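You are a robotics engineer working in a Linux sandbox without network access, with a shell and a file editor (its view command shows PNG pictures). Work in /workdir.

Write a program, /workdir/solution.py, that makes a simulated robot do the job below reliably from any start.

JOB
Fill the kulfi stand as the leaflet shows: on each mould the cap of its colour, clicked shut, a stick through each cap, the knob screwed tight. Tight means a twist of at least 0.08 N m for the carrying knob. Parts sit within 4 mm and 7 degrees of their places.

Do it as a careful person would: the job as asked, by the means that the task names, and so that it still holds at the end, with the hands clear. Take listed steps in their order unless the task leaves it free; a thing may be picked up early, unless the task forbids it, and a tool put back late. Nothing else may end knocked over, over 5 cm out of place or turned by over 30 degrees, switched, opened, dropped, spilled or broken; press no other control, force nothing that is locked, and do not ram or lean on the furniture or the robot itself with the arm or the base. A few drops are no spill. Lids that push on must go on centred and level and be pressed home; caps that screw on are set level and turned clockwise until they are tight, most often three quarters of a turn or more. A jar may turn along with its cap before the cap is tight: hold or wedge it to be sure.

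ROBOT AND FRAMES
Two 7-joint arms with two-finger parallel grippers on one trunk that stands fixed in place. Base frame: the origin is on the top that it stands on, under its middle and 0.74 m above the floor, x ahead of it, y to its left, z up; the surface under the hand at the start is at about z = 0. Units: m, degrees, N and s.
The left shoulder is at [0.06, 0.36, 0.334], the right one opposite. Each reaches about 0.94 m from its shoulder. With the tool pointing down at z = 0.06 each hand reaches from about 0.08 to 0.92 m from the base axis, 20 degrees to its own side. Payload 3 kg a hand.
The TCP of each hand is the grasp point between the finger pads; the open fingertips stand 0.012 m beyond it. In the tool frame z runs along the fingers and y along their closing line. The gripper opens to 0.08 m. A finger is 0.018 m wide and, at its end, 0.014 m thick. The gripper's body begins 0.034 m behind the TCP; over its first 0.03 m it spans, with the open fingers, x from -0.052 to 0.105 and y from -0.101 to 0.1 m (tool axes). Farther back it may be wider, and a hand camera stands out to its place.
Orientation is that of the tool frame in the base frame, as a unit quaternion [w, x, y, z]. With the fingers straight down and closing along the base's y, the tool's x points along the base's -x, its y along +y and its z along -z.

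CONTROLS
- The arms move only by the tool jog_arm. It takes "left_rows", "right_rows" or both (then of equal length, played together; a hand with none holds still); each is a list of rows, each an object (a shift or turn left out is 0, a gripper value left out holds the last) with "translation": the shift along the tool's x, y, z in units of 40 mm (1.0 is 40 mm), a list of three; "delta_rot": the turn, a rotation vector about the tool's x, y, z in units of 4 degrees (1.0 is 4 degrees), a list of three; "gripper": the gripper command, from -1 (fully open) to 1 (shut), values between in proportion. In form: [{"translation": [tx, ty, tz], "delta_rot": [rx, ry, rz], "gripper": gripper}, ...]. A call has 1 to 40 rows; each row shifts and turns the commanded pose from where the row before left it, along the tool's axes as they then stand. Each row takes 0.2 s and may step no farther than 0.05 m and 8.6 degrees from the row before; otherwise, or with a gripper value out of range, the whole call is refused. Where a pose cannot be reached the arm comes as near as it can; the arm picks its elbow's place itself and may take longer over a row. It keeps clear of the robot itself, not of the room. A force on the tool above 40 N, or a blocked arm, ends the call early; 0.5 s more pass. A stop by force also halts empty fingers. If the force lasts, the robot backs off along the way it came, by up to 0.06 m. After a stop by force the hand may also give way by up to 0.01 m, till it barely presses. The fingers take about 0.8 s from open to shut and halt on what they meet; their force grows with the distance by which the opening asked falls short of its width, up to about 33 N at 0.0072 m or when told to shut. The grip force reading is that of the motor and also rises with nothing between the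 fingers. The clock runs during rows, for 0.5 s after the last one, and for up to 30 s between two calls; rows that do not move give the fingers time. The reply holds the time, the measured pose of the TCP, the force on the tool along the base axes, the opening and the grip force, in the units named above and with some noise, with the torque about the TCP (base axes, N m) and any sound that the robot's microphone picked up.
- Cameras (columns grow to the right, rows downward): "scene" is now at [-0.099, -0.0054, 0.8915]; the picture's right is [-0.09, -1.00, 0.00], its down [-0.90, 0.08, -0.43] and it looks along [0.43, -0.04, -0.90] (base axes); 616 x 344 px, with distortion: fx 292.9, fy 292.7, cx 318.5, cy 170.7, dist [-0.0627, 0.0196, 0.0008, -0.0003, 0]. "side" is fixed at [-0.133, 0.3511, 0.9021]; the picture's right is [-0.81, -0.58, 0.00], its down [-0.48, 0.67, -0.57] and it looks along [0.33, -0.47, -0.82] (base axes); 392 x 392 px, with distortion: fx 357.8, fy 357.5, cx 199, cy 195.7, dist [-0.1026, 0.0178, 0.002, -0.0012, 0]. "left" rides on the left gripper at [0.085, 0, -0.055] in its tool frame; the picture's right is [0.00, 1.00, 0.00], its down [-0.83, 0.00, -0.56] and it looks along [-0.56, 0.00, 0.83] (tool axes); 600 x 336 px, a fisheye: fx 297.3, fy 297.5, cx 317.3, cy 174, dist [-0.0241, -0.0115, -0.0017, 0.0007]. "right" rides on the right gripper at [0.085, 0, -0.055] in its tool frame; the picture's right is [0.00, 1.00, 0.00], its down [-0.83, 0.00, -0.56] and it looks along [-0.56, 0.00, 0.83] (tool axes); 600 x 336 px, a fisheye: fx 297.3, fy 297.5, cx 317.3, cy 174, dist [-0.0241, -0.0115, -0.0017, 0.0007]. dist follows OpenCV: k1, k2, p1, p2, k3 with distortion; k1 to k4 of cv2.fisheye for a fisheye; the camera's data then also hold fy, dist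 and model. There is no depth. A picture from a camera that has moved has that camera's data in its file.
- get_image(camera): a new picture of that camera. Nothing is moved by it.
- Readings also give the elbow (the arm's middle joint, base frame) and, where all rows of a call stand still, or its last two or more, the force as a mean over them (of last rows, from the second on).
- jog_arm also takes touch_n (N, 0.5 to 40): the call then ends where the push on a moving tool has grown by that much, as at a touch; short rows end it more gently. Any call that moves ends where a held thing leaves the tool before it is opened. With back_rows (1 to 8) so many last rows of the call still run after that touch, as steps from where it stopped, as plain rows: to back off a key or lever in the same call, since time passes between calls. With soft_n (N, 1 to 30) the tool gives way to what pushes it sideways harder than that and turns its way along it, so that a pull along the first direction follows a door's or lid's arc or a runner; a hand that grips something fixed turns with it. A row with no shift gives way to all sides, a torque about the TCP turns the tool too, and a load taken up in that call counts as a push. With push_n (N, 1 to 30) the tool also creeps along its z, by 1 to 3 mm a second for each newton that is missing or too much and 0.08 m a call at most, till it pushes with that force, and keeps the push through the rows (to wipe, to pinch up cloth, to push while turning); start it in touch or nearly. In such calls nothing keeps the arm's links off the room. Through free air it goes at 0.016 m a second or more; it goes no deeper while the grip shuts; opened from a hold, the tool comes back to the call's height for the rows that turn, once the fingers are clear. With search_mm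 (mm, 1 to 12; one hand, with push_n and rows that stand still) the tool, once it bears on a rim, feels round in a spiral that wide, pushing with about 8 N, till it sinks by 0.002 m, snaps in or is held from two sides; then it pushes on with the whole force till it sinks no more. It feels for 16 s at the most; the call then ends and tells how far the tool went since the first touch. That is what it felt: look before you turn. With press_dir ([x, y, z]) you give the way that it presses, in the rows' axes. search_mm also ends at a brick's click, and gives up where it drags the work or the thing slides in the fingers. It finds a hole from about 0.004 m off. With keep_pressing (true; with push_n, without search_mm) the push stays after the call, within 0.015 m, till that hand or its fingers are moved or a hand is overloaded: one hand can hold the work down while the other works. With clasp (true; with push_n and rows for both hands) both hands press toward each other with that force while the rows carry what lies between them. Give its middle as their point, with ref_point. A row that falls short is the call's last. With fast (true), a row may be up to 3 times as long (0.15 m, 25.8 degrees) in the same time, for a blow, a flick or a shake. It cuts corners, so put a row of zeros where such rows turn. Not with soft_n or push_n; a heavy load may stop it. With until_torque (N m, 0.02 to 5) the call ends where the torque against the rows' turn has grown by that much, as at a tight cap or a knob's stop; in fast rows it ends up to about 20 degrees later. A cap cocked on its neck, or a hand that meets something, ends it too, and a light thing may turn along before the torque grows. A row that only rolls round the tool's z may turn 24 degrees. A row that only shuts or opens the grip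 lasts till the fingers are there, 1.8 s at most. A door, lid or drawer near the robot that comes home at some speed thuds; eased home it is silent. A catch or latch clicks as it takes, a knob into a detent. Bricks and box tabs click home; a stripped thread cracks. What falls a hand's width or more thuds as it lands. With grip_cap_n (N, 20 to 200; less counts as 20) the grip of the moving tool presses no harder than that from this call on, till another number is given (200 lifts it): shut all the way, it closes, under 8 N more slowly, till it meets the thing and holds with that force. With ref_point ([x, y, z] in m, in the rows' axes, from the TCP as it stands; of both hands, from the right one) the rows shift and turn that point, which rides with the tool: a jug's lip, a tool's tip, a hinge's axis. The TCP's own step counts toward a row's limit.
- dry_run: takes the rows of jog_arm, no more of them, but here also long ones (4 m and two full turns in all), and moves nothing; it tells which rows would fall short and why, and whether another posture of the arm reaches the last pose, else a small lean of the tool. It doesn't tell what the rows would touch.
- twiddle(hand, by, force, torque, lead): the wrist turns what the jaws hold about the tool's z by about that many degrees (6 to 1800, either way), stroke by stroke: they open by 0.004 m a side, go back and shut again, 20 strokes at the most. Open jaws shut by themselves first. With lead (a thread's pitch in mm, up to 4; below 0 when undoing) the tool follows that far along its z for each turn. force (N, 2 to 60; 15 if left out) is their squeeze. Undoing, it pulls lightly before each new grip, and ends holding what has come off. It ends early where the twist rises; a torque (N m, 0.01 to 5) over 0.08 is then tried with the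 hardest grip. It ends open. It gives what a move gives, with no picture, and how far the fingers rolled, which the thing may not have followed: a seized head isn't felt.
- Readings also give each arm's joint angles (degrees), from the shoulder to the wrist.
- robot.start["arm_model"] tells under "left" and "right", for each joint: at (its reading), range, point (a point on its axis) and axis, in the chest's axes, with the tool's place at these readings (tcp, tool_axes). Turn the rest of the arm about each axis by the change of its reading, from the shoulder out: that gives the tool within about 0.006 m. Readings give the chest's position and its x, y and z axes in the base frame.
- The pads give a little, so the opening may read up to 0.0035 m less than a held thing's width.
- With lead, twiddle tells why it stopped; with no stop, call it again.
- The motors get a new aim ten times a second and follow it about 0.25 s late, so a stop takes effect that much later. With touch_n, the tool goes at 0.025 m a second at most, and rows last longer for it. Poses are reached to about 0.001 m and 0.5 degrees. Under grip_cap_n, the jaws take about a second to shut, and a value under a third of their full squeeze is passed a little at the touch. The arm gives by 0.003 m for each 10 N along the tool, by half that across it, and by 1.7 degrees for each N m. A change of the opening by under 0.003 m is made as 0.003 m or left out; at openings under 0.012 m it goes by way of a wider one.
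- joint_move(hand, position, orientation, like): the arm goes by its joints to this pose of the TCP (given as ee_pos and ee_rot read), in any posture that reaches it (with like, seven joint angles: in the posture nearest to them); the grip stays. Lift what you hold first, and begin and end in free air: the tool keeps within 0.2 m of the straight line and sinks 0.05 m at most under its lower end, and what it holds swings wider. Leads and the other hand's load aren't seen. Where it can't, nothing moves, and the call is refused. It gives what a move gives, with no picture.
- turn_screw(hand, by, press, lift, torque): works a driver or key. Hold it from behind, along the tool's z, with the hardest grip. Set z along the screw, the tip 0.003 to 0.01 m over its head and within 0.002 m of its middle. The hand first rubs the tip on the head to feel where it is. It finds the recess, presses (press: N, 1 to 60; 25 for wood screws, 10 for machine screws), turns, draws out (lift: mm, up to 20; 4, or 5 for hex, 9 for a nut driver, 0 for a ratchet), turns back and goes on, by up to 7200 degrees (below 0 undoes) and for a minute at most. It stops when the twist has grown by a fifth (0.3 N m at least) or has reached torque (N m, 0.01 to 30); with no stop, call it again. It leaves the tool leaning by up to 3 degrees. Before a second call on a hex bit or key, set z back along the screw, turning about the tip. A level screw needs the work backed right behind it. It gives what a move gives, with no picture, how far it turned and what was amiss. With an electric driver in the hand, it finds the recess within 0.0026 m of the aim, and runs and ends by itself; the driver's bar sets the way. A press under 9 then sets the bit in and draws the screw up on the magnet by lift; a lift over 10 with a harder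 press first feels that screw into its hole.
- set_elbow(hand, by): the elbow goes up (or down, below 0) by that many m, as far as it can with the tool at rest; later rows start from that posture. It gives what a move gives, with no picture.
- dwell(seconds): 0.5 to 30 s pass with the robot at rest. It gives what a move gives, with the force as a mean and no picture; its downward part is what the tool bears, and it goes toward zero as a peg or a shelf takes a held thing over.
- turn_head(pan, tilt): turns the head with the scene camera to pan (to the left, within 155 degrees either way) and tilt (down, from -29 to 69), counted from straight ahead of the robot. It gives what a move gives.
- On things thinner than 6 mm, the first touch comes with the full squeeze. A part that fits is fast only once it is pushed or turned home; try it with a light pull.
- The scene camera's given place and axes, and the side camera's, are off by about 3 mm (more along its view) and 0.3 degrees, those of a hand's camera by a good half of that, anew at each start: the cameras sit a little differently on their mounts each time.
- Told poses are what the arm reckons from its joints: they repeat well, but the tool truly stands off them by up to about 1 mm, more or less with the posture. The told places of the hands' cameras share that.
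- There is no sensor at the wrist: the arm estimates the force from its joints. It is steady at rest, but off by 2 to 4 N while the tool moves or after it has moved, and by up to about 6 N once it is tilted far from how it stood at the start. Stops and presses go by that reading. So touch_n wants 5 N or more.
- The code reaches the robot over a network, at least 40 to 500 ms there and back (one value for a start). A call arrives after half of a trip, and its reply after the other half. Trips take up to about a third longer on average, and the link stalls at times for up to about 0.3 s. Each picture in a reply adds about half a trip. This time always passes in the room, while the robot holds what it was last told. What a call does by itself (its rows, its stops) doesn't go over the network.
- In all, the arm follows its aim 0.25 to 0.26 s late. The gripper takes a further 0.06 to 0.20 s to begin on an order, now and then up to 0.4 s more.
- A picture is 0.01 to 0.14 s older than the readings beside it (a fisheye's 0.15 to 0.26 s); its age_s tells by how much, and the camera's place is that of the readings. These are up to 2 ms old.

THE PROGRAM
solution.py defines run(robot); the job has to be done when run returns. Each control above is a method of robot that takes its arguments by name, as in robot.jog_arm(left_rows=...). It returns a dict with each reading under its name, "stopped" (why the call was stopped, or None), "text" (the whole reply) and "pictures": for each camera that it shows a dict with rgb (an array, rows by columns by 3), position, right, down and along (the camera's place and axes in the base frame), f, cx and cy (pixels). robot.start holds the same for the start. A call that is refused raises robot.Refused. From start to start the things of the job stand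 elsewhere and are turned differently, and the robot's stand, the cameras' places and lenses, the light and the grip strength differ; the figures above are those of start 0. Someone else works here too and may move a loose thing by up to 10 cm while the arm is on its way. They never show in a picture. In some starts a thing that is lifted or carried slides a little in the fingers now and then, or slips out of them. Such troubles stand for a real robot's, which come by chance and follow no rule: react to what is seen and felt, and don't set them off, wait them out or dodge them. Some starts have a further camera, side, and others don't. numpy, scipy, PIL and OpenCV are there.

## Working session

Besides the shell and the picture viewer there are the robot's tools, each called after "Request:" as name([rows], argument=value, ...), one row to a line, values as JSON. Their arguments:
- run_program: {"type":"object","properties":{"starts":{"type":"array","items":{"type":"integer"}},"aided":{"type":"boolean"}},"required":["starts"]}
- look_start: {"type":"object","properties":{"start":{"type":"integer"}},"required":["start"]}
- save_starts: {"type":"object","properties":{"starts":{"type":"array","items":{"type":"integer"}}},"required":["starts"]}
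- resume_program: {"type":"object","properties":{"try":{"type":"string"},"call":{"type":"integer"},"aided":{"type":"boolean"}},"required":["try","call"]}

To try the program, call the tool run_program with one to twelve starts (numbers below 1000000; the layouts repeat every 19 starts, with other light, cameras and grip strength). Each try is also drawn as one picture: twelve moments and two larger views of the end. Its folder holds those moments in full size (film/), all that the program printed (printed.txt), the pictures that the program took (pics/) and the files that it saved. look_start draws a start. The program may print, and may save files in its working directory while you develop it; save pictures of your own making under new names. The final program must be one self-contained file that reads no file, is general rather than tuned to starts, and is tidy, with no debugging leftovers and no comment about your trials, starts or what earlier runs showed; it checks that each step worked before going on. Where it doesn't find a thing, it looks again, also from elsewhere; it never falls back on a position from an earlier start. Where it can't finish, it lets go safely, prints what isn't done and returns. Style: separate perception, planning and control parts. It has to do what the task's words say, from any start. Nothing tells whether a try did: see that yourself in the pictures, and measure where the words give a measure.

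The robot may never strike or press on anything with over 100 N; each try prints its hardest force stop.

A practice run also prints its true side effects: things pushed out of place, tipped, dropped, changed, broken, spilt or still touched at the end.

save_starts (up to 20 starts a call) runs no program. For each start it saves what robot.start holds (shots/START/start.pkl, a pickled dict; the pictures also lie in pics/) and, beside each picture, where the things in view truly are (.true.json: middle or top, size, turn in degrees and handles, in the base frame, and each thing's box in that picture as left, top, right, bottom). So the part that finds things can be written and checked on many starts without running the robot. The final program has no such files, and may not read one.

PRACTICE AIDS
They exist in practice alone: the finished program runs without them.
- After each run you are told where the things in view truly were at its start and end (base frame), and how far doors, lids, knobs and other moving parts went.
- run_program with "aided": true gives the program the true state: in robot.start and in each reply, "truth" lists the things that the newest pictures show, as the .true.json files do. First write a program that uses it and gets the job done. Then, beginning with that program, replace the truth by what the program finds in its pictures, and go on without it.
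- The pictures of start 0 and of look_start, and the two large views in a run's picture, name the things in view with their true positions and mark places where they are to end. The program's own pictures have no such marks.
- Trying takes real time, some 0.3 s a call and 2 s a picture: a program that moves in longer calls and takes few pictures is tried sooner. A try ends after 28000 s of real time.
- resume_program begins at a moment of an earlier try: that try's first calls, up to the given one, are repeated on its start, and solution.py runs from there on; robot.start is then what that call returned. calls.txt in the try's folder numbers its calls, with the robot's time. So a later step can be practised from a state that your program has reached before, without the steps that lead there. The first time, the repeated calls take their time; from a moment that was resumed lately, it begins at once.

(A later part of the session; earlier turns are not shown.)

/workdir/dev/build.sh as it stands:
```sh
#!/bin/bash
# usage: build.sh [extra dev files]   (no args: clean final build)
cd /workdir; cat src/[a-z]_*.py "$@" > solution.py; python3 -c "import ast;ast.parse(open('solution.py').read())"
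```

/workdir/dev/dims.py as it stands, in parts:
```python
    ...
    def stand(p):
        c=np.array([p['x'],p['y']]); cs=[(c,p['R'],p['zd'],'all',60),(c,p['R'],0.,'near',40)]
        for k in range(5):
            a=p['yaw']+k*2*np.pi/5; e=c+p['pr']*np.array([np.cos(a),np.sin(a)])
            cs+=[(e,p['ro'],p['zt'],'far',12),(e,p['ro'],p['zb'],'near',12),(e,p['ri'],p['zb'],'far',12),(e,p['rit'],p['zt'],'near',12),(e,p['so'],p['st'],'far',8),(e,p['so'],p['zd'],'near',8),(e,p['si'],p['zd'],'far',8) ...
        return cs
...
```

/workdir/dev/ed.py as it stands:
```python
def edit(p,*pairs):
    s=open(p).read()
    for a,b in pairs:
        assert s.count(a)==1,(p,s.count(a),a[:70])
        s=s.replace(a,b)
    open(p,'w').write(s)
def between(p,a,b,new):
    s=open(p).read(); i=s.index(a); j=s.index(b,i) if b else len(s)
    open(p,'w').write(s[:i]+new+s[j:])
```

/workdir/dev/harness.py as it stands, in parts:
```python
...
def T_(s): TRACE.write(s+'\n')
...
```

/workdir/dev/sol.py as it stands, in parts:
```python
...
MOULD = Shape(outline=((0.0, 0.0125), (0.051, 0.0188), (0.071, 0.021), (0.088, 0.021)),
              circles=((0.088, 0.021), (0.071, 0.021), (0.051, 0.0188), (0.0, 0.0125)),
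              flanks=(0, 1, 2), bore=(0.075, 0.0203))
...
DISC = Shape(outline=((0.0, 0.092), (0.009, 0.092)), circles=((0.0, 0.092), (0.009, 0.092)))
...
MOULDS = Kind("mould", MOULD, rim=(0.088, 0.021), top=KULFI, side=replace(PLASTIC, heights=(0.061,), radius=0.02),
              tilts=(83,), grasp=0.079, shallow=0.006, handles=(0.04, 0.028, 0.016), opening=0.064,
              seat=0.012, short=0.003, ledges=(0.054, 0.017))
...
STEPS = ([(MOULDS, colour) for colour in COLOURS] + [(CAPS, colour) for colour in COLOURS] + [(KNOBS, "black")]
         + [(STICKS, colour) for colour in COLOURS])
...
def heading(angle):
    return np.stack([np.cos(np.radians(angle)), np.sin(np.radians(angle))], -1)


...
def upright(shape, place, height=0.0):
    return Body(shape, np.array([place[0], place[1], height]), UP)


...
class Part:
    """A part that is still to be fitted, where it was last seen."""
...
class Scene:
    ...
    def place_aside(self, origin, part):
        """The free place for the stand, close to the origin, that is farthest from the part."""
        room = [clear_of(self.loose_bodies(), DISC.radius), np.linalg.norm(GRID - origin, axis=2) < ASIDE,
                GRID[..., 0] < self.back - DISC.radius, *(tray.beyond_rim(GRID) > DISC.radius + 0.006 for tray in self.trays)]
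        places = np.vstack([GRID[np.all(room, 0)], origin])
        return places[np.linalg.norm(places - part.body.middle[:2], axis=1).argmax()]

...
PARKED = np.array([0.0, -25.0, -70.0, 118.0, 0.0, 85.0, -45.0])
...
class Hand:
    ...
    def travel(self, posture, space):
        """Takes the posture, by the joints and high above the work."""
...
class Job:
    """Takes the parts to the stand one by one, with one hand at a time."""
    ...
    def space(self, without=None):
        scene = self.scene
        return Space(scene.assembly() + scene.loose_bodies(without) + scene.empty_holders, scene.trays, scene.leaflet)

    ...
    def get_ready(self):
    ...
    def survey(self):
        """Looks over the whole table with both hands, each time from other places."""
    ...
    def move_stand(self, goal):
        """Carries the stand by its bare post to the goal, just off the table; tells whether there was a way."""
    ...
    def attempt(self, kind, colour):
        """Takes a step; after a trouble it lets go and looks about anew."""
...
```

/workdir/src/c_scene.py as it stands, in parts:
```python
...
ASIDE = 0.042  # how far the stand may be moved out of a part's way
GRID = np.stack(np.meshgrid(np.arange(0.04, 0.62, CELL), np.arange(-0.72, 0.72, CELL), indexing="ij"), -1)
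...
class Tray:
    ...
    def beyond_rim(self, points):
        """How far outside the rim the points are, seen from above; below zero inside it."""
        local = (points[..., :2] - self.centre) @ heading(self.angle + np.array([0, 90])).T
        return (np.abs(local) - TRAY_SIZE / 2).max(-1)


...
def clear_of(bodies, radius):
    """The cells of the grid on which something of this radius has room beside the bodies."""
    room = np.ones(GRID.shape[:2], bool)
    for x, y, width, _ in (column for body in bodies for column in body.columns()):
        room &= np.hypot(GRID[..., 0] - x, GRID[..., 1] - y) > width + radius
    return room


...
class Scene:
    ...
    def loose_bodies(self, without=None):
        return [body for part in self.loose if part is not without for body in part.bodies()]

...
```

```bash
cd /workdir && sed -n 340,470p src/c_scene.py; cat dev/e17.py dev/cfg17.py dev/e18.py dev/harness.py
```

```text
    """A mould that has dropped into the ring at the place, where it may lean; and how well the views bear it out."""
    ring = np.r_[place, RING_LEVEL]
    axes = [UP] + [unit(np.r_[0.27 * heading(bearing), 1.0]) for bearing in range(0, 360, 45)]
    guesses = [Part(MOULDS, colour, Body(MOULD, ring - 0.035 * axis, axis), ring) for axis in axes]
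    return max((settle(views, guess, known) for guess in guesses), key=lambda fit: fit[1])


class Scene:
    """Where the stand and the loose parts were last seen, and what is on the stand."""

    def __init__(self):
        self.leaflet = None
        self.stand = None
        self.trays = []
        self.loose = []
        self.empty_holders = []
        self.fitted = []         # the steps whose parts are on the stand
        self.misses = Counter()  # how often each part was searched for in vain

    @property
    def back(self):
        """How far ahead the free table ends."""
        return 0.56 if self.leaflet is None else self.leaflet[0] - 0.005

    def standing(self, shape, place):
        """A body of the shape that stands at the place, on a tray or on the table."""
        return upright(shape, place, floor_at(place, self.trays))

    def home(self, kind, colour):
        return upright(kind.shape, self.stand.place(colour), kind.seat)

    def receiver(self, kind, colour):
        """The body that is to take a part, where that can be seen on its own."""
        if kind is KNOBS:
            return upright(POST, self.stand.centre)
        return self.home(BELOW[kind], colour) if kind in BELOW else None

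    def assembly(self):
        return self.stand.bodies() + [self.home(*step) for step in self.fitted] if self.stand else []

    def loose_bodies(self, without=None):
        return [body for part in self.loose if part is not without for body in part.bodies()]

    def candidates(self, kind, colour):
        return [part for part in self.loose if part.kind is kind and (kind is STICKS or part.colour == colour)]

    def missing(self, kind):
        """The colours of the parts of a kind that are neither on the stand nor known to be loose."""
        colours = [step[1] for step in STEPS if step[0] is kind and step not in self.fitted]
        if kind is STICKS:
            return (len(colours) - len(self.candidates(kind, None))) * list(BAMBOO.tints)
        return [colour for colour in colours if not self.candidates(kind, colour)]

    def lacks(self, kind, colour):
        """Whether a part that this step might need is missing or has fallen."""
        return (bool({colour, *BAMBOO.tints} & set(self.missing(kind)))
                or any(part.fallen for part in self.candidates(kind, colour)))

    def free_places(self, kind, without=None):
        """A few places at which a part of the kind can be stood: in the empty holders, or else well apart on the trays."""
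        others = self.assembly() + self.loose_bodies(without)
        if kind is STICKS:
            return [holder.foot for holder in self.empty_holders
                    if all(np.linalg.norm((body.foot - holder.foot)[:2]) > 0.015 for body in others)]
        spots = GRID[::5, ::5]
        room = np.min([np.linalg.norm(spots - body.middle[:2], axis=2) - body.shape.radius
                       for body in others + self.empty_holders], 0, initial=0.11)
        on_tray = np.any([tray.beyond_rim(spots) < -0.045 for tray in self.trays], 0)
        votes = (room > 0.055) * on_tray * (1 + 5 * room - np.linalg.norm((spots - WORK_MIDDLE) * [2, 1], axis=2))
        return [np.r_[place, TRAY_FLOOR] for place, _ in peaks(np.kron(votes, np.ones((5, 5))), 0.1, 0.09, 6)]

    def place_aside(self, origin, part):
        """The free place for the stand, close to the origin, that is farthest from the part."""
        room = [clear_of(self.loose_bodies(), DISC.radius), np.linalg.norm(GRID - origin, axis=2) < ASIDE,
                GRID[..., 0] < self.back - DISC.radius, *(tray.beyond_rim(GRID) > DISC.radius + 0.006 for tray in self.trays)]
        places = np.vstack([GRID[np.all(room, 0)], origin])
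        return places[np.linalg.norm(places - part.body.middle[:2], axis=1).argmax()]

    def forget(self, part):
        self.loose = [other for other in self.loose if other is not part]

    def take_up(self, part):
        self.forget(part)
        self.empty_holders += part.bodies()[1:]

    def take_survey(self, views):
        """Finds the stand and all loose parts anew; a part that does not stand where it stood gets a closer search."""
        def stood_there(part):
            return any(old.kind is part.kind and not old.fallen
                       and np.linalg.norm((old.body.foot - part.body.foot)[:2]) < 0.006 for old in before)

        if self.leaflet is None:
            self.leaflet = find_leaflet(views)
        stand, before = find_stand(views), self.loose if self.stand else None
        if stand and self.stand:
            stand.angle += 72 * round((self.stand.angle - stand.angle) / 72)
        self.stand, self.loose = stand or self.stand, []
        if self.stand is None:
            return
        self.trays = max(find_trays(views, self.stand), self.trays, key=len)
        for kind in (CAPS, MOULDS, STICKS, KNOBS):
            found = find_parts(views, kind, self.missing(kind), self.assembly() + self.loose_bodies() + self.empty_holders)
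            self.loose += [replace(part, body=self.standing(kind.shape, part.body.foot))
                           for part in found if before is None or stood_there(part)]
        edges = edges_by_level(views) if any(self.missing(kind) for kind in KINDS) else None
        for kind in (CAPS, MOULDS, STICKS, KNOBS):
            while self.missing(kind):
                finds = [self.search(views, edges, kind, colour) for colour in dict.fromkeys(self.missing(kind))]
                surest, _ = max(finds, key=lambda find: find[1])
                if surest is None:
                    break
                self.loose.append(surest)
            self.misses.update((kind, colour) for colour in self.missing(kind))

    def search(self, views, edges, kind, colour):
        """A missing part and how well the views bear it out, or None and 0; after each miss a fainter sign will do."""
        known = self.assembly() + self.loose_bodies()
        least = LEAST_FALLEN * 0.85 ** min(self.misses[kind, colour], 3)
        finds = [find_fallen(views, edges, kind, colour, known, self.back, least)]
        for part in find_parts(views, kind, 3 * [colour], known):
            part.body = self.standing(kind.shape, part.body.foot)
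            support = settle(views, part, known)[1]
            if support > LEAST_STANDING:
                finds.append((part, support + 0.05))
        if kind is MOULDS:
            part, support = find_in_ring(views, colour, self.stand.place(colour), known)
            if support > LEAST_IN_RING:
                finds.append((part, support))
        return max(finds, key=lambda find: find[1])

    def track_part(self, views, part):

# hook: drops moulds on lift/carry, forces ways of recovery, takes sticks too high
import os
START=int(os.getcwd().split('start')[-1]); RNG=np.random.default_rng(START)
DROPPED=set(); FORCED=set(); FORCE=[None]
WHICH=set(RNG.permutation(COLOURS)[:NDROP]); SLIDE={c:RNG.uniform(0.003,0.016) for c in RNG.permutation(COLOURS)[:NSLIDE]}
_pick=Job.pick
def pick(job,part,plan):
    if part.kind is MOULDS and part.standing and part.colour in WHICH-DROPPED and job.step==(MOULDS,part.colour):
        DROPPED.add(part.colour); job.grasp(part,plan); h=job.hand; u=RNG.uniform(0.04,0.12); p=h.pose
        if RNG.random()<LEAN and abs(p[4])<1:
            st=job.scene.stand; b=np.degrees(np.arctan2(*(p[:2]-st.centre)[::-1]))+RNG.uniform(-25,25); r=RNG.uniform(0.118,0.145)
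            h.leave(carry_height(MOULDS)); aim=Aim(np.r_[st.centre+r*heading(b),0.025],np.array([b+180+RNG.uniform(-20,20)]),np.zeros(1))
            if all(np.linalg.norm(q.body.foot[:2]-aim.foot[:2])>0.09 for q in job.scene.loose):
                job.carry([aim]); g=pose_for(h.held.body,aim.foot,h.pose[3]); g[4]=16; g[:3]=aim.foot-tool_axes(g)@h.held.body.foot
                h.go(at_height(g,0.2)); h.go(g); T_(f'DROP lean {part.colour} r {r:.3f}'); h.grip(0.08); h.rise(0.27); h.check_grip()
            u=0.1
        if u<0.18: h.leave(p[2]+u)
        else:
            h.leave(carry_height(MOULDS)); p=h.pose; p[:2]+=(u-0.18)/0.08*0.5*(job.scene.stand.place(part.colour)-p[:2])
            with suppress(Trouble): h.go(p)
        T_(f'DROP {part.colour} from {h.pose.round(3)}')
        h.jog([{'gripper':-0.6,'translation':[RNG.normal(0,0.1),RNG.normal(0,0.1),-0.1],'delta_rot':[RNG.normal(0,.8),RNG.normal(0,.8),0]}]*3); h.commanded=None; h.way_out=[]
        h.rise(0.27); h.check_grip()
    _pick(job,part,plan)
Job.pick=pick
_gf=grasps_for
def grasps_for(part,to_offer):
    g=_gf(part,to_offer)
    return [x for x in g if x[:2]==FORCE[0]] if FORCE[0] and part.kind is MOULDS and part.fallen and not to_offer else g
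_take=Job.take
def take(job,part,aim):
    if FORCING and part.kind is MOULDS and part.fallen and part.colour not in FORCED:
        FORCED.add(part.colour)
        lay,hold=[(1,(0.079,0.0)),(1,(0.079,SHALLOW)),(1,(0.04,SHALLOW)),(1,(0.016,SHALLOW)),(0,(0.079,SHALLOW)),(0,(0.04,SHALLOW))][RNG.integers(6)]
        FORCE[0]=hold
        try:
            T_(f'!! FORCE lay={lay} hold={hold}')
            ok=job.shift(part,lambda place:np.linalg.norm((place-part.body.middle)[:2])>0.05,as_it_lies=bool(lay))
            T_(f'!! FORCE result {ok}')
        finally: FORCE[0]=None
        if ok: part=job.scene.candidates(MOULDS,part.colour)[0]
    return _take(job,part,aim)
Job.take=take
_seize=Hand.seize
def seize(h,part,height):
    j=JOB[0]
    if part.kind is STICKS and part.standing and j.step[1] in SLIDE:
        d=SLIDE.pop(j.step[1]); h.go(lifted(h.pose,d)); T_(f'!! HIGHER by {d*1000:.1f}')
        return _seize(h,replace(part,body=part.body.moved((np.eye(3),d*UP))),height)
    return _seize(h,part,height)
Hand.seize=seize
if ONLY_MOULDS:
    def do(job):
        job.get_ready(); job.survey()
        for colour in ROUNDS*[c for c in COLOURS for _ in range(TRIES_IN_A_ROW)]:
            if (MOULDS,colour) in job.faults: job.attempt(MOULDS,colour)
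        job.faults={k:v for k,v in job.faults.items() if k[0] is MOULDS}
        job.hand.travel(PARKED,job.space())
    Job.do=do
NDROP=5; NSLIDE=0; FORCING=False; ONLY_MOULDS=True; LEAN=0.5

# hook: stands caps and the knob close before the sticks, then lets the program take them
import os
START=int(os.getcwd().split('start')[-1]); RNG=np.random.default_rng(START); PUT=set()
_fetch=Job.fetch
def fetch(job,kind,colour):
    if kind in (CAPS,KNOBS) and (kind,colour) not in PUT and job.scene.candidates(kind,colour):
        PUT.add((kind,colour)); part=job.scene.candidates(kind,colour)[0]
        F=np.array([q.body.foot for q in job.scene.candidates(STICKS,None)]); F=F[np.argsort(F[:,1])]; u=unit(F[-1]-F[0]); n=np.array([-u[1],u[0],0])
        for d in (0.027,0.029,0.032,0.034,0.036,0.038)[RNG.integers(3):] if kind is CAPS else (0.025,0.027,0.03,0.034):
            place=F[1]+(RNG.integers(2)+0.5)*0.05*u+d*n; aim=Aim(place,np.degrees(np.arctan2(-n[1],-n[0]))+np.array([-4.0,0,4]),np.zeros(3))
            plan=job.plan_for(part,aim)
            if plan:
                T_(f'!! PUT {colour} {kind.name} at {place} d {d} shallow {plan.shallow} pitch {plan.pose[4]}'); job.pick(part,plan); job.set_down([aim]); break
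    return _fetch(job,kind,colour)
Job.fetch=fetch
_grasp=Job.grasp
def grasp(job,part,plan):
    T_(f'!! GRASP {part.colour} {part.kind.name} shallow {plan.shallow} pitch {plan.pose[4]} cost {plan.cost:.1f}'); _grasp(job,part,plan)
Job.grasp=grasp


# ---- development harness ----
import pickle, sys, traceback
np.set_printoptions(precision=4, suppress=True, linewidth=220)
LOG=[]; TAG=['']; TRACE=open('trace.txt','w',buffering=1); NCALL=[0]; TRUTH={}; JOB=[None]
def T_(s): TRACE.write(s+'\n')
_look=Hand.look; _call=Hand.call
def look(self):
    v=_look(self); p=dict(self.readings['pictures'][self.side]); p['cam']=self.side; p['mount']=self.mount
    f=sys._getframe(1); p['tag']=TAG[0]+' '+f.f_code.co_name+'<'+f.f_back.f_code.co_name
    p['read']={k:x for k,x in self.readings.items() if k not in('pictures','arm_model','text')}; LOG.append(p); v.index=len(LOG)-1
    j=JOB[0]
    if j: 
        import copy
        sc=j.scene; B=lambda b:(b.foot.copy(),b.axis.copy())
        p['scene']=dict(stand=None if sc.stand is None else (sc.stand.centre.copy(),sc.stand.angle),loose=[(q.kind.name,q.colour,*B(q.body)) for q in sc.loose],fitted=[(k.name,c) for k,c in sc.fitted],held=None if not self.held else (self.held.kind.name,self.held.colour,*B(self.held.body)))
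    T_(f'   picture {len(LOG)-1} {p["tag"]}')
    for t in self.readings.get('truth',[]):
        if 'stick' in t['name']:
            if t['tilt']>4: T_(f"      truth: stick {t['centre']} tilt {t['tilt']}")
            continue
        o=TRUTH.get(t['name']); TRUTH[t['name']]=t
        if o and (np.abs(np.array(o['centre'])-t['centre']).max()>0.0015 or abs(o['tilt']-t['tilt'])>1): T_(f"      truth: {t['name']} {o['centre']} -> {t['centre']} tilt {t['tilt']} yaw {t['yaw']}")
    return v
def call(self,control,**a):
    try: r=_call(self,control,**a)
    except Trouble as t:
        T_(f'REFUSED {control} {t}'); raise
    NCALL[0]+=1
    if control not in('dwell','get_image') or r.get('heard'):
        extra=[l[:230] for l in r['text'].split('\n') if not l.startswith(('left_','right_','time_s','chest','head','left joints','right joints'))]
        opt={k:(len(x) if k.endswith('rows') else x) for k,x in a.items() if k not in('hand','position','orientation','like','press_dir')}
        dq=np.abs(self.posture-a['like']).max().round(1) if 'like' in a else ''
        T_(f"{NCALL[0]} t{r.get('time_s')} {self.side[0]} {control[:3]} {' '.join(f'{k[-6:]}={x}' for k,x in opt.items())} {self.pose[:3].round(4)} {self.pose[3:].round(1)} F{self.reading('ft_force')} w{self.opening} q{self.posture.round().astype(int).tolist()} {dq} {extra or ''}".replace(', ',','))
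    return r
Hand.look=look; Hand.call=call
_fit=fit_bodies
def fit_bodies(view,bodies,spread,reach,others=(),pivot=None,frame=np.eye(3)):
    m,s=_fit(view,bodies,spread,reach,others,pivot,frame); b=bodies[0].moved(m); f=sys._getframe(1)
    if f.f_back.f_code.co_name!='settle': T_(f"      fit {f.f_back.f_code.co_name if f.f_code.co_name=='refit' else f.f_code.co_name} n{len(bodies)} r{reach} support {s:.2f} foot {b.foot.round(4)} moved {((b.foot-bodies[0].foot)@frame*1000).round(1)} turn {(Rotation.from_matrix(m[0]).as_rotvec(degrees=True)@frame).round(1)}")
    return m,s
_step=Job.take_step
def take_step(self,kind,colour):
    TAG[0]=colour+'-'+kind.name; T_('== '+TAG[0]); return _step(self,kind,colour)
Job.take_step=take_step
_init=Job.__init__
def init(self,robot): _init(self,robot); JOB[0]=self
Job.__init__=init
_ts=Scene.take_survey
def ts(self,views):
    _ts(self,views); T_(f'   survey: {self.stand} '+' '.join(f'{p.colour}-{p.kind.name}{p.body.foot[:2].round(3)}'+(f'T{p.body.tilt:.0f}B{p.body.bearing:.0f}' if p.fallen or p.ring is not None else '') for p in self.loose))
Scene.take_survey=ts
_ti=Trouble.__init__
def ti(self,*a): T_('!! '+str(a[0])); Exception.__init__(self,*a)
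Trouble.__init__=ti
_play=Hand.play
def play(self,poses,**o):
    known=self.commanded is not None; st=_play(self,poses,**o)
    if not st: ERR.append((known,*(self.pose-poses[-1])))
    return st
ERR=[]; Hand.play=play
import time as _t; T0=_t.time()
def savelog(): pickle.dump(LOG,open('log.pkl','wb')); np.save('err.npy',np.array(ERR)); T_(f'real {_t.time()-T0:.0f} cpu {_t.process_time():.0f}')
_run=run
def run(robot):
    try:
        _run(robot)
        tr=robot.get_image(camera='scene').get('truth')
        if tr: pickle.dump(tr,open('end_truth.pkl','wb'))
    finally: savelog()

_lah=Hand.look_at_held
def look_at_held(self):
    old=self.held.body; r=_lah(self); new=self.held.body; k=self.held.kind
    d=(new.at(k.grasp)-old.at(k.grasp))*1000; a=np.degrees(np.arccos(min(1,new.axis@old.axis)))
    T_(f"      held {'SLID ' if np.linalg.norm(d)>2.8 or a>3 else ''}{k.name} by {d.round(1)} turn {a:.1f} foot in tool {(new.foot*1000).round(1)}")
    return r
Hand.look_at_held=look_at_held
```

```bash
cd /workdir && cat src/a_model.py src/e_control.py; grep -n "def plan_stand_move" -A32 src/d_planning.py; cat dev/t3.py
```

```text
"""Fills the kulfi stand as its leaflet shows: moulds, caps, knob, sticks.

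The parts of this file: the model of the things, perception, planning, control, and the job.
Lengths are in metres and angles in degrees; places are in the base frame unless told otherwise.
"""
from collections import Counter
from contextlib import suppress
from copy import copy
from dataclasses import dataclass, replace

import cv2
import numpy as np
from scipy.optimize import linear_sum_assignment
from scipy.spatial.transform import Rotation

# ======================================================================================
# Model: the things of the job and the hand
# ======================================================================================

HANDS = ("left", "right")
OTHER = {"left": "right", "right": "left"}
UP = np.array([0.0, 0.0, 1.0])
FINGERTIP = 0.012  # how far the fingers reach beyond the TCP
FINGER_WIDTH = 0.018
FALLEN, UPSIDE_DOWN = 10.0, 155.0  # the tilts from which a part counts as such

# The leaflet's view from above, counter-clockwise from the ring at the front.
COLOURS = ("yellow", "green", "pink", "white", "purple")


@dataclass(frozen=True)
class Shape:
    """A round solid, as (height, radius) pairs measured from its foot."""
    outline: tuple            # its outer profile, from the bottom up
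    circles: tuple            # the rims and colour borders that show in a picture
    flanks: tuple = ()        # the pieces of the outline whose sides show as straight edges
    bore: tuple = (1.0, 0.0)  # hollow from this height up, within this radius

    @property
    def height(self):
        return self.outline[-1][0]

    @property
    def radius(self):
        return max(r for _, r in self.outline)

    def width_at(self, height):
        """What the jaws read when they hold it at that height."""
        return 2 * np.interp(height + np.linspace(-0.008, 0.008, 9), *zip(*self.outline)).max() - 0.0005


MOULD = Shape(outline=((0.0, 0.0125), (0.051, 0.0188), (0.071, 0.021), (0.088, 0.021)),
              circles=((0.088, 0.021), (0.071, 0.021), (0.051, 0.0188), (0.0, 0.0125)),
              flanks=(0, 1, 2), bore=(0.075, 0.0203))
CAP = Shape(outline=((0.0, 0.025), (0.013, 0.025), (0.0131, 0.008), (0.023, 0.008)),
            circles=((0.0, 0.025), (0.0, 0.0218), (0.013, 0.025), (0.023, 0.008), (0.0131, 0.008), (0.021, 0.0035)),
            flanks=(0, 2), bore=(0.0, 0.0))
KNOB = Shape(outline=((0.0, 0.0076), (0.0155, 0.0076), (0.0203, 0.0164), (0.030, 0.0164), (0.0315, 0.013)),
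             circles=((0.0, 0.0076), (0.0203, 0.0165), (0.0305, 0.016)), flanks=(0, 1, 2))
STICK = Shape(outline=((0.0, 0.003), (0.14, 0.003)), circles=((0.0, 0.003), (0.14, 0.003)), flanks=(0,))
STICK_SIDES = replace(STICK, circles=())
STICK_BEVEL = 0.001
HOLDER = Shape(outline=((0.0, 0.01), (0.029, 0.01)), circles=((0.0, 0.01), (0.029, 0.01)), flanks=(0,))
DISC = Shape(outline=((0.0, 0.092), (0.009, 0.092)), circles=((0.0, 0.092), (0.009, 0.092)))
RING = Shape(outline=((0.046, 0.0214), (0.054, 0.0214)),
             circles=((0.046, 0.0214), (0.054, 0.0214), (0.046, 0.0178)), bore=(0.0, 0.0178))
CUP = Shape(outline=((0.009, 0.016), (0.017, 0.016)), circles=((0.017, 0.016), (0.017, 0.0137)), bore=(0.0, 0.0137))
POST = Shape(outline=((0.009, 0.006), (0.135, 0.006), (0.1351, 0.003), (0.147, 0.003)),
             circles=((0.135, 0.006), (0.147, 0.003)), flanks=(0, 2))
RING_CIRCLE, RING_LEVEL = 0.064, 0.05  # where the rings' middles are: how far from the post, and how high
TRAY_SIZE = np.array([0.315, 0.296])
TRAY_FLOOR, TRAY_RIM = 0.004, 0.012
LEAFLET_WIDTH = 0.44


@dataclass(frozen=True, eq=False)
class Patch:
    """Circles round a part's axis on which it shows its colour, and how that looks against the fingers' grey."""
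    heights: tuple
    radius: float
    tints: dict           # by colour: log(red / green) and log(yellow / blue)
    lightness: tuple      # the least and the most, as the log of a ratio
    glossy: bool = False  # whether a lamp's gloss can hide the colour


KULFI = Patch((0.088,), 0.008, lightness=(-0.4, 1.0), glossy=True,
              tints={"yellow": (0.18, 0.88), "green": (-0.11, 0.40), "pink": (0.30, 0.10),
                     "white": (0.07, 0.15), "purple": (0.28, -0.20)})
PLASTIC = Patch((0.013,), 0.017, lightness=(-0.6, 1.0),
                tints={"yellow": (0.23, 1.25), "green": (-0.52, 0.32), "pink": (0.59, 0.08),
                       "white": (0.03, 0.05), "purple": (0.43, -0.42)})
BLACK = Patch((0.030,), 0.008, lightness=(-3.0, -0.6), glossy=True, tints={"black": (0.0, 0.0)})
BAMBOO = Patch(tuple(np.linspace(0.05, 0.13, 9)), 0.0, lightness=(-0.8, 1.0), tints={"bamboo": (0.2, 0.5)})


@dataclass(frozen=True, eq=False)
class Kind:
    """What the parts of one kind share. Heights are measured from the part's foot."""
    name: str
    shape: Shape
    rim: tuple       # (height, radius) of the circle by which it is found from above
    top: Patch       # its colour when it stands
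    side: Patch      # its colour when it has fallen
    tilts: tuple     # the tilts at which it comes to rest when it falls
    grasp: float     # where the TCP is when it is held
    shallow: float   # how much less deep the fingers may take it where they are short of room
    handles: tuple   # where the TCP may be when it is held for the other hand to take
    opening: float   # how far the jaws open round it
    seat: float      # how high its foot stands above the table when it is home
    short: float     # how far short of that it may rest when it has just been set on
    ledges: tuple    # the heights above the table of the rims that its foot must pass, from the top down


MOULDS = Kind("mould", MOULD, rim=(0.088, 0.021), top=KULFI, side=replace(PLASTIC, heights=(0.061,), radius=0.02),
              tilts=(83,), grasp=0.079, shallow=0.006, handles=(0.04, 0.028, 0.016), opening=0.064,
              seat=0.012, short=0.003, ledges=(0.054, 0.017))
CAPS = Kind("cap", CAP, rim=(0.013, 0.025), top=PLASTIC, side=replace(PLASTIC, heights=(0.007,), radius=0.013),
            tilts=(29, 180), grasp=0.0145, shallow=0.0135, handles=(0.0,), opening=0.068,
            seat=0.090, short=0.005, ledges=(0.100,))
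KNOBS = Kind("knob", KNOB, rim=(0.028, 0.016), top=BLACK, side=replace(BLACK, heights=(0.023,), radius=0.007),
             tilts=(62, 180), grasp=0.0245, shallow=0.011, handles=(0.003,), opening=0.054,
             seat=0.135, short=0.009, ledges=(0.147,))
STICKS = Kind("stick", STICK, rim=(0.029, 0.01), top=BAMBOO, side=BAMBOO,
              tilts=(90,), grasp=0.131, shallow=0.0, handles=(0.06, 0.04, 0.02), opening=0.028,
              seat=0.016, short=0.006, ledges=(0.113,))
KINDS = (MOULDS, CAPS, KNOBS, STICKS)
BELOW = {CAPS: MOULDS, STICKS: CAPS}

# The job's steps in the leaflet's order: a kind of part, and the colour of its place.
STEPS = ([(MOULDS, colour) for colour in COLOURS] + [(CAPS, colour) for colour in COLOURS] + [(KNOBS, "black")]
         + [(STICKS, colour) for colour in COLOURS])


# ======================================================================================
# Control: one hand's moves, grip and pictures
# ======================================================================================

FULL_OPENING = 0.08
GUARD = 7.0  # N: the push at which a careful move ends


class Trouble(Exception):
    """A step did not work out."""


class Refusal(Trouble):
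    """The robot did not accept a call."""


class Hand:
    """Drives one arm and keeps its latest readings."""

    def __init__(self, robot, side, readings):
        self.robot, self.side, self.readings = robot, side, readings
        self.arm = Arm(robot.start["arm_model"][side], np.array(robot.start["chest position"]))
        self.other = None
        self.mount = CAMERA_MOUNT
        self.held = None       # the part between the fingers, with its body in the tool's axes
        self.width = 0.0       # what the jaws should read on that part
        self.way_out = []      # the corners of the way up from a grasp, while the hand is on it
        self.commanded = None  # the TCP and axes that the arm was last told, where they are known
        self.sounds = []

    def call(self, control, **arguments):
        try:
            reply = getattr(self.robot, control)(**arguments)
        except self.robot.Refused as refusal:
            self.commanded = None
            raise Refusal(f"{control} was refused: {refusal}") from refusal
        self.readings.update(reply)
        if reply.get("heard"):
            self.sounds.append(str(reply["heard"]))
        return reply

    def reading(self, name):
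        return np.array(self.readings[f"{self.side}_{name}"], float)

    @property
    def axes(self):
        return Rotation.from_quat(np.roll(self.reading("ee_rot"), -1)).as_matrix()

    @property
    def pose(self):
        return pose_of(self.reading("ee_pos"), self.axes)

    @property
    def posture(self):
        return self.reading("joint angles")

    @property
    def opening(self):
        return float(self.reading("gripper_width"))

    def jog(self, rows, **options):
        return self.call("jog_arm", **{f"{self.side}_rows": rows}, **options)

    def play(self, poses, **options):
        """Jogs through the poses; tells whether something stopped it."""
        position, axes = self.commanded or (self.pose[:3], self.axes)
        rows = []
        for pose, next_axes in zip(poses, tool_axes(poses)):
            turn = Rotation.from_matrix(axes.T @ next_axes).as_rotvec(degrees=True)
            shares = int(np.linalg.norm(turn) / 8.4) + 1  # a hand that was stopped aslant may have far to turn
            turning = {"delta_rot": (turn / shares / 4).tolist()}
            rows.append({"translation": ((pose[:3] - position) @ axes / 0.04).tolist(), **turning})
            rows += (shares - 1) * [turning]
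            position, axes = pose[:3], next_axes
        reply = self.jog(rows, **options)
        self.commanded = None if reply["stopped"] or "out of reach" in reply["text"] else (position, axes)
        return bool(reply["stopped"])

    def move(self, goal, step=0.035, turn=0.0, **options):
        """Moves to the pose, turning the way that is nearest to turn; tells whether something stopped it."""
        for _ in range(2):
            start, goal = self.pose, np.array(goal, float)
            goal[3] = start[3] + turn + wrap(goal[3] - start[3] - turn)
            goal[4] = start[4] + wrap(goal[4] - start[4])
            span = goal - start
            count = int(max(1.15 * np.linalg.norm(span[:3]) / step, np.linalg.norm(span[3:]) / 7.0)) + 1
            for poses in np.array_split(self.arm.way(start, goal, count), count // 31 + 1):
                if self.play(poses, **options):
                    return True
            miss = np.linalg.norm(self.pose[:3] - goal[:3])
            if miss < 0.002 and abs(wrap(self.pose[3] - goal[3])) < 1.5:
                return False
            self.commanded, turn = None, 0.0
        if miss > 0.004 or abs(wrap(self.pose[3] - goal[3])) > 3:
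            raise Trouble(f"the {self.side} hand fell short of its aim")
        return False

    def go(self, goal, **options):
        """A move through free air; one that goes down among the things is slow, and a touch ends it."""
        if goal[2] < min(self.pose[2], HOVER_HEIGHT) - 0.01:
            options["touch_n"] = GUARD
        if self.move(goal, **options):
            raise Trouble(f"the {self.side} hand was stopped: {self.readings['stopped']}")

    def rise(self, height):
        if self.pose[2] < height - 0.002:
            self.go(at_height(self.pose, height))

    def leave(self, height=None):
        """Goes up the way that it came, to the height or else to where it hovered."""
        for corner in self.way_out[:-1]:
            if corner[2] > self.pose[2] - 0.01:
                self.go(corner)
        hover, self.way_out = max([HOVER_HEIGHT] + [corner[2] for corner in self.way_out]), []
        self.rise(height or hover)

    def feel_down(self, pose, slowly_from=0.008):
        """Sinks to a little below the pose, ending at a touch; tells whether there was one."""
        if self.pose[2] > pose[2] + slowly_from + 0.002 and self.move(lifted(pose, slowly_from), touch_n=GUARD):
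            return True
        goal = lifted(pose, -0.007)
        rows = int(np.clip((self.pose[2] - goal[2]) / 0.0018, 2, 40))
        return self.play(self.arm.way(self.pose, goal, rows), touch_n=GUARD) or self.pose[2] > goal[2] + 0.002

    def travel(self, posture, space):
        """Takes the posture, by the joints and high above the work."""
        if np.abs(self.posture - posture).max() < 3:
            return
        if self.pose[2] < TRAVEL_HEIGHT - 0.02:
            self.rise(HOVER_HEIGHT)
            self.go(self.arm.at_ease(at_height(self.pose, TRAVEL_HEIGHT)))
        arm = self.arm.among(self.other.arm.capsules(self.other.posture), self.held and self.held.body)
        for variant in range(8):
            hops = plan_travel(arm, self.posture, posture, space, variant)
            if hops:
                with suppress(Refusal):
                    return self.hop(np.array(hops))
        raise Trouble(f"no free way for the {self.side} arm")

    def hop(self, postures):
        _, _, positions, axes = self.arm.frames(postures)
        self.commanded = None
        for like, position, quaternion in zip(postures, positions, Rotation.from_matrix(axes).as_quat()):
            if self.call("joint_move", hand=self.side, position=position.tolist(),
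                         orientation=np.roll(quaternion, 1).tolist(), like=like.tolist())["stopped"]:
                raise Trouble(f"the {self.side} arm was stopped on its way")
        self.commanded = positions[-1], axes[-1]

    def press(self, force, seconds, **options):
        """Presses straight down with that force."""
        self.jog([{}] * round(seconds / 0.2), push_n=force, press_dir=(-UP @ self.axes).tolist(), **options)
        self.commanded = None

    def screw(self, angle, torque):
        """Turns what lies between the jaws down a fine thread; tells whether it has come tight."""
        reply = self.call("twiddle", hand=self.side, by=angle, force=20, torque=torque, lead=1.0)
        self.commanded = None
        return "torque asked" in (reply["stopped"] or "")

    def grip(self, opening):
        self.jog([{"gripper": float(np.clip(1 - 2 * opening / FULL_OPENING, -1, 1))}])

    def seize(self, part):
        self.grip(0.0)
        grip = in_tool(part.body, self.pose)
        self.held, self.width = Part(part.kind, part.colour, grip), grip.shape.width_at(-grip.foot @ grip.axis)
        self.check_grip()

    def release(self):
        self.grip(self.held.kind.opening)
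        self.held = None

    def is_gripping(self):
        return self.held is not None and abs(self.opening - self.width) < 0.003

    def check_grip(self):
        if not self.is_gripping():
            raise Trouble(f"the {self.held.kind.name} is not between the fingers")

    def held_body(self):
        return self.held.body.moved((self.axes, self.pose[:3]))

    def look_at_held(self):
        """Sees how the part sits between the fingers; gives the view and the part's body."""
        view = self.look()
        self.check_grip()
        body = track_held(view, self.held.body.moved((view.tool, view.tcp)))
        if body is None:
            raise Trouble(f"the held {self.held.kind.name} can't be made out")
        self.held.body = body.moved((view.tool.T, -view.tool.T @ view.tcp))
        return view, body

    def look(self):
        """A picture of the hand's camera, taken at rest."""
        self.call("dwell", seconds=0.5)
        picture = self.call("get_image", camera=self.side)["pictures"][self.side]
        return View(picture, self.reading("ee_pos"), self.opening, self.mount)
586:def plan_stand_move(arms, space, centre, goal):
587-    """The best plan for taking the stand by its post and bringing it to the goal; None if there is none."""
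588-    def plan_with(hand, arm):
589-        def onward(postures, starts):
590-            return arm.follow(postures, [starts, starts + np.r_[goal - centre, 0, 0, 0]], space)[1]
591-
592-        return plan_approach(hand, arm, poses, np.zeros(len(poses)), np.zeros(2), space, onward)
593-
594-    poses = np.array([[*centre, POST_HOLD, yaw, 0.0] for yaw in range(-180, 180, 30)])
595-    return min(filter(None, map(plan_with, arms, arms.values())), key=lambda plan: plan.cost, default=None)
596-
597-
598-def lookout(plan, point):
599-    """The highest pose on a plan's way down from which the hand's camera has the point well inside its picture."""
600-    top = way_up(plan.pose, plan.sidestep, HOVER_HEIGHT)[-1]
601-    for height in np.linspace(top[2], plan.pose[2] + CLOSE_OVER, 8):
602-        pose = at_height(top, height)
603-        right, down, along = CAMERA_AXES @ ((point - pose[:3]) @ tool_axes(pose) - CAMERA_MOUNT)
604-        if abs(down) < 0.42 * along and abs(right) < 0.9 * along:
605-            break
606-    return pose
607-
608-
609-def plan_view(arm, place, space):
610-    """A posture with the hand at the place and its camera looking about straight down; None if there is none."""
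611-    poses = np.array([[*place, yaw, 29.0] for yaw in (0.0, -20.0, 20.0)])
612-    postures, index = arm.postures_at(poses)
613-    cost = arm.strain(postures, space) + awkwardness(postures) + (index > 0) if len(index) else [np.inf]
614-    return postures[np.argmin(cost)] if np.isfinite(cost).any() else None
from vt import *
from tab2 import things
names=dict(mango=0,pista=1,rose=2,malai=3,jamun=4)
ROOM=pickle.load(open('/workdir/dev/room.pkl','rb'))
def truth_scene(s):
    T,st=things(s); sc=Scene(); sc.stand=Stand(np.array(T['kulfi']['centre'][:2]),(T['kulfi']['yaw']-90-144)%72+144.)
    for n,k in names.items(): sc.loose.append(Part(MOULDS,COLOURS[k],upright(MOULD,T[n]['centre'],T[n]['foot_top_z'][0])))
    for n in COLOURS: sc.loose.append(Part(CAPS,n,upright(CAP,T[n]['centre'],0.004)))
    y,p=np.array(T['yellow']['centre']),np.array(T['pink']['centre']); sc.loose.append(Part(KNOBS,'black',upright(KNOB,y+0.1035*unit(y-p),0.004)))
    for x in st: sc.loose.append(Part(STICKS,'bamboo',upright(STICK,x,0.004)))
    if s in ROOM: sc.trays=[Tray(*t) for t in ROOM[s][0]]; sc.leaflet=ROOM[s][1]
    else:
        a=T['yellow']['yaw']+90; c=y[:2]+0.015*heading(a)-0.018*heading(a+90)
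        sc.trays=[Tray(c,a),Tray(np.array([0.372,c[1]+0.597]),0.)]; sc.leaflet=np.array([0.552,c[1]+0.295])
    return sc
def arms_of(s):
    S=pickle.load(open(f'shots/{s}/start.pkl','rb'))
    arms={h:Arm(S['arm_model'][h],np.array(S['chest position'])) for h in HANDS}
    for h,o in(('left','right'),('right','left')): arms[h]=arms[h].among(arms[o].capsules(PARKED))
    return arms
def space_of(sc,part=None): return Space(sc.assembly()+sc.loose_bodies(part),sc.trays,sc.leaflet)
if __name__=='__main__':
  for s in map(int,sys.argv[1:]):
    sc=truth_scene(s); arms=arms_of(s)
    use='right'; out=[]; t=time.time()
    for kind,c in STEPS:
        part=sc.candidates(kind,c)[0]; sp=space_of(sc,part)
        pl=plan_pick(arms,sp,part,aim_at_home(kind,c,sc),lambda h,p:0.8*(h!=use))
        if pl is None: out.append('NONE')
        else:
            use=pl.hand; ok=plan_travel(arms[use],PARKED,pl.posture,sp) is not None
            out.append('%s%s:%.1f%s'%(use[0],'%+d'%pl.pose[4] if pl.pose[4] else '',pl.cost,'s'*int(pl.sidestep.any())+('' if ok else '!T')))
        sc.loose.remove(part); sc.fitted.append((kind,c))
    print(s,' '.join(out[:5]),'|',' '.join(out[5:10]),'|',out[10],'|',' '.join(out[11:]),'%.0fs'%(time.time()-t),flush=True)
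```

```bash
cd /workdir && export OMP_NUM_THREADS=1 OPENBLAS_NUM_THREADS=1 && python3 - <<'E'
import sys; sys.path.insert(0,'dev')
from ed import edit
edit('src/c_scene.py',("""        room = [clear_of(self.loose_bodies(), DISC.radius), np.linalg.norm(GRID - origin, axis=2) < ASIDE,
                GRID[..., 0] < self.back - DISC.radius, *(tray.beyond_rim(GRID) > DISC.radius + 0.006 for tray in self.trays)]
""","""        room = [np.linalg.norm(GRID - origin, axis=2) < ASIDE, GRID[..., 0] < self.back - DISC.radius,
                clear_of(self.loose_bodies(), DISC.radius)]
        room += [tray.beyond_rim(GRID) > DISC.radius + 0.006 for tray in self.trays]
"""))
E
awk 'length > 124 {print FILENAME": "FNR}' src/*.py; (timeout 550 python3 dev/t3.py 0 1 2 3 4 5 6 7 8 9 > dev/o1.txt 2>&1 &) ; sleep 3; timeout 550 python3 dev/t3.py 10 11 12 13 14 15 16 17 18 > dev/o2.txt 2>&1; sleep 20; cat dev/o1.txt dev/o2.txt
```

```text
0 r:0.5 r:0.9 r:0.2 r:0.0 r-14:3.4 | l:2.5 l-14:4.7 l:1.1 l:3.5 l-32:11.2 | r+14:4.0 | r:1.0 r:1.3 r:0.6 r:0.5 r:0.9 39s
1 r:0.2 l:1.8 r:0.9 r:0.0 r-14:5.0s | l:1.5 l:2.7 l:1.2 l:0.7 l:2.6 | l:0.6 | l:0.2 l:0.7 l:0.2 r:1.5 r:1.1 37s
2 r:0.3 r:0.7 r:0.3 r:0.0 r:2.1 | l:1.9 l:3.8 l:1.2 l:1.9 l-26:9.6 | r+14:4.1 | r:0.4 r:0.9 r:0.5 r:0.4 r:0.9 34s
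3 r:0.2 r:0.2 r:0.1 r:0.1 r:0.6 | l:1.6 l:1.9 l:1.2 l:1.4 l-20:4.1 | l-26:3.6 | l:0.2 r:1.1 r:0.3 r:0.5 r:0.6 27s
4 r:0.2 r-14:1.8 r:0.1 r:0.1 r-14:3.5 | l:1.5 l:2.0 l:1.2 l:0.7 l:1.5 | l:0.4 | l:0.2 l:0.8 l:0.1 r:1.3 r:0.8 33s
5 r:0.2 l:1.6 r:0.9 r:0.2 r-20:3.3 | l:1.5 l:2.2 l:1.3 l:0.8 l:3.0 | l:0.6 | l:0.2 l:0.4 l:0.4 r:1.5 r:1.1 35s
6 r:0.2 l:1.9 r:0.9 r:0.0 r-14:3.0 | l:1.6 l:2.8 l:1.2 l:1.3 l-14:3.2 | l-14:2.1 | l:0.2 l:0.8 l:0.1 r:1.4 r:0.9 33s
7 r:0.9 l:1.8 l-14:2.9 l:0.2 r-26:4.6 | r:2.5 l:3.2 l:1.2 l:1.0 l:2.2 | l:0.6 | l:1.1 l:0.8 l:0.1 l:0.2 l:0.9 44s
8 r:0.2 r:0.5 r:0.1 r:0.0 r:3.3 | l:1.6 l:2.8 l:1.2 l:2.5 l-20:4.0 | l-20:3.8 | l:0.2 l:0.9 r:1.2 r:0.5 r:0.8 33s
9 r:0.2 r-14:1.7 r:0.1 r:0.0 r:3.2 | l:1.6 l:3.1 l:1.3 l:1.2 l:3.6 | l:0.5 | l:0.2 l:0.7 l:0.1 r:1.6 r:1.1 36s
10 r:1.6 l:3.5 r-14:2.6 r:0.6 r-14:3.0 | l:2.6 l:2.5 l:1.4 l:1.3 l:3.4 | l:0.6 | l:0.9 l:0.8 l:0.1 l:0.2 l:1.2 42s
11 r:0.2 l:1.5 r:0.9 r:0.0 r-14:2.6 | l:1.6 l:2.4 l:1.2 l:1.0 l:2.8 | l:0.5 | l:0.2 l:0.4 l:0.3 r:1.5 r:1.1 36s
12 r:0.3 l:3.4 r:0.9 r:0.0 r-32:5.1 | l:1.7 l:2.2 l:1.3 l:0.9 l:3.4 | l:0.5 | l:0.4 l:0.7 l:0.2 l:0.2 r:2.1 47s
13 r:0.3 l-14:3.7 r:1.0 r:0.1 r-14:2.6 | l:1.5 l:1.6 l:1.2 l:0.7 l:1.1 | l:0.4 | l:0.3 l:0.7 l:0.2 l:0.2 r:1.4 33s
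14 r:1.1 r:0.9 r:0.1 r:0.1 r:2.0 | l:1.7 l-14:4.4 l:1.2 l:3.9 l-26:10.9 | r+14:4.9 | r:1.7 r:1.5 r:0.9 r:0.8 r:0.7 38s
15 r:0.2 r:0.2 r:0.1 r:0.0 r:2.5 | l:1.6 l:2.2 l:1.2 l:1.2 l-20:3.8 | l-26:3.4 | l:0.2 r:1.1 r:0.3 r:0.5 r:0.8 30s
16 r:0.7 l:3.1 l-14:3.2 l:1.8 r-14:4.7 | l:2.4 l:2.1 l:1.2 l:1.1 l:3.3 | l:0.7 | l:0.8 l:0.7 l:0.2 l:0.3 l:1.4 39s
17 r:0.2 l:1.8 r:0.9 r:0.0 r-14:2.6 | l:1.6 l:2.9 l:1.1 l:0.9 l:3.1 | l-14:2.1 | l:0.2 l:0.6 l:0.2 r:1.4 r:1.0 32s
18 r:0.2 r:0.3 r:0.1 r:0.1 r-14:4.1 | l:1.8 l-14:4.4 l:1.2 l:2.8 l-32:11.2 | r+14:4.8 | r:0.6 r:0.8 r:0.6 r:0.6 r:1.0 36s
```

```bash
cd /workdir && cat > dev/e19.py <<'E'

# hook: moves the stand aside (the program brings it back)
import os
START=int(os.getcwd().split('start')[-1]); RNG=np.random.default_rng(START); MOVED=set()
_fetch=Job.fetch
def fetch(job,kind,colour):
    if (kind.name,colour) in (('mould','yellow'),('mould','white'),('cap','pink')) and (kind,colour) not in MOVED:
        MOVED.add((kind,colour)); c=job.scene.stand.centre
        fake=Part(MOULDS,'pink',upright(MOULD,c+0.11*heading(RNG.uniform(0,360)),0.0))
        goal=job.scene.place_aside(c,fake); T_(f'!! MOVE STAND from {c} to {goal}')
        job.origin=c; ok=job.move_stand(goal); T_(f'!! MOVED {ok} now {job.scene.stand}')
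    return _fetch(job,kind,colour)
Job.fetch=fetch
def do(job):
    job.get_ready(); job.survey()
    for step in STEPS[:8]:
        for _ in range(3):
            if step in job.faults: job.attempt(*step)
    job.faults={k:v for k,v in job.faults.items() if k in STEPS[:8]}
    job.hand.travel(PARKED,job.space())
Job.do=do
E
sed -i 's/SHALLOW/0.006/g; s/def seize(h,part,height):/def seize(h,part):/; s/,d\*UP))),height)/,d*UP))))/; s/return _seize(h,part,height)/return _seize(h,part)/' dev/e17.py
dev/build.sh dev/harness.py dev/e19.py
```

```text
(no output)
```

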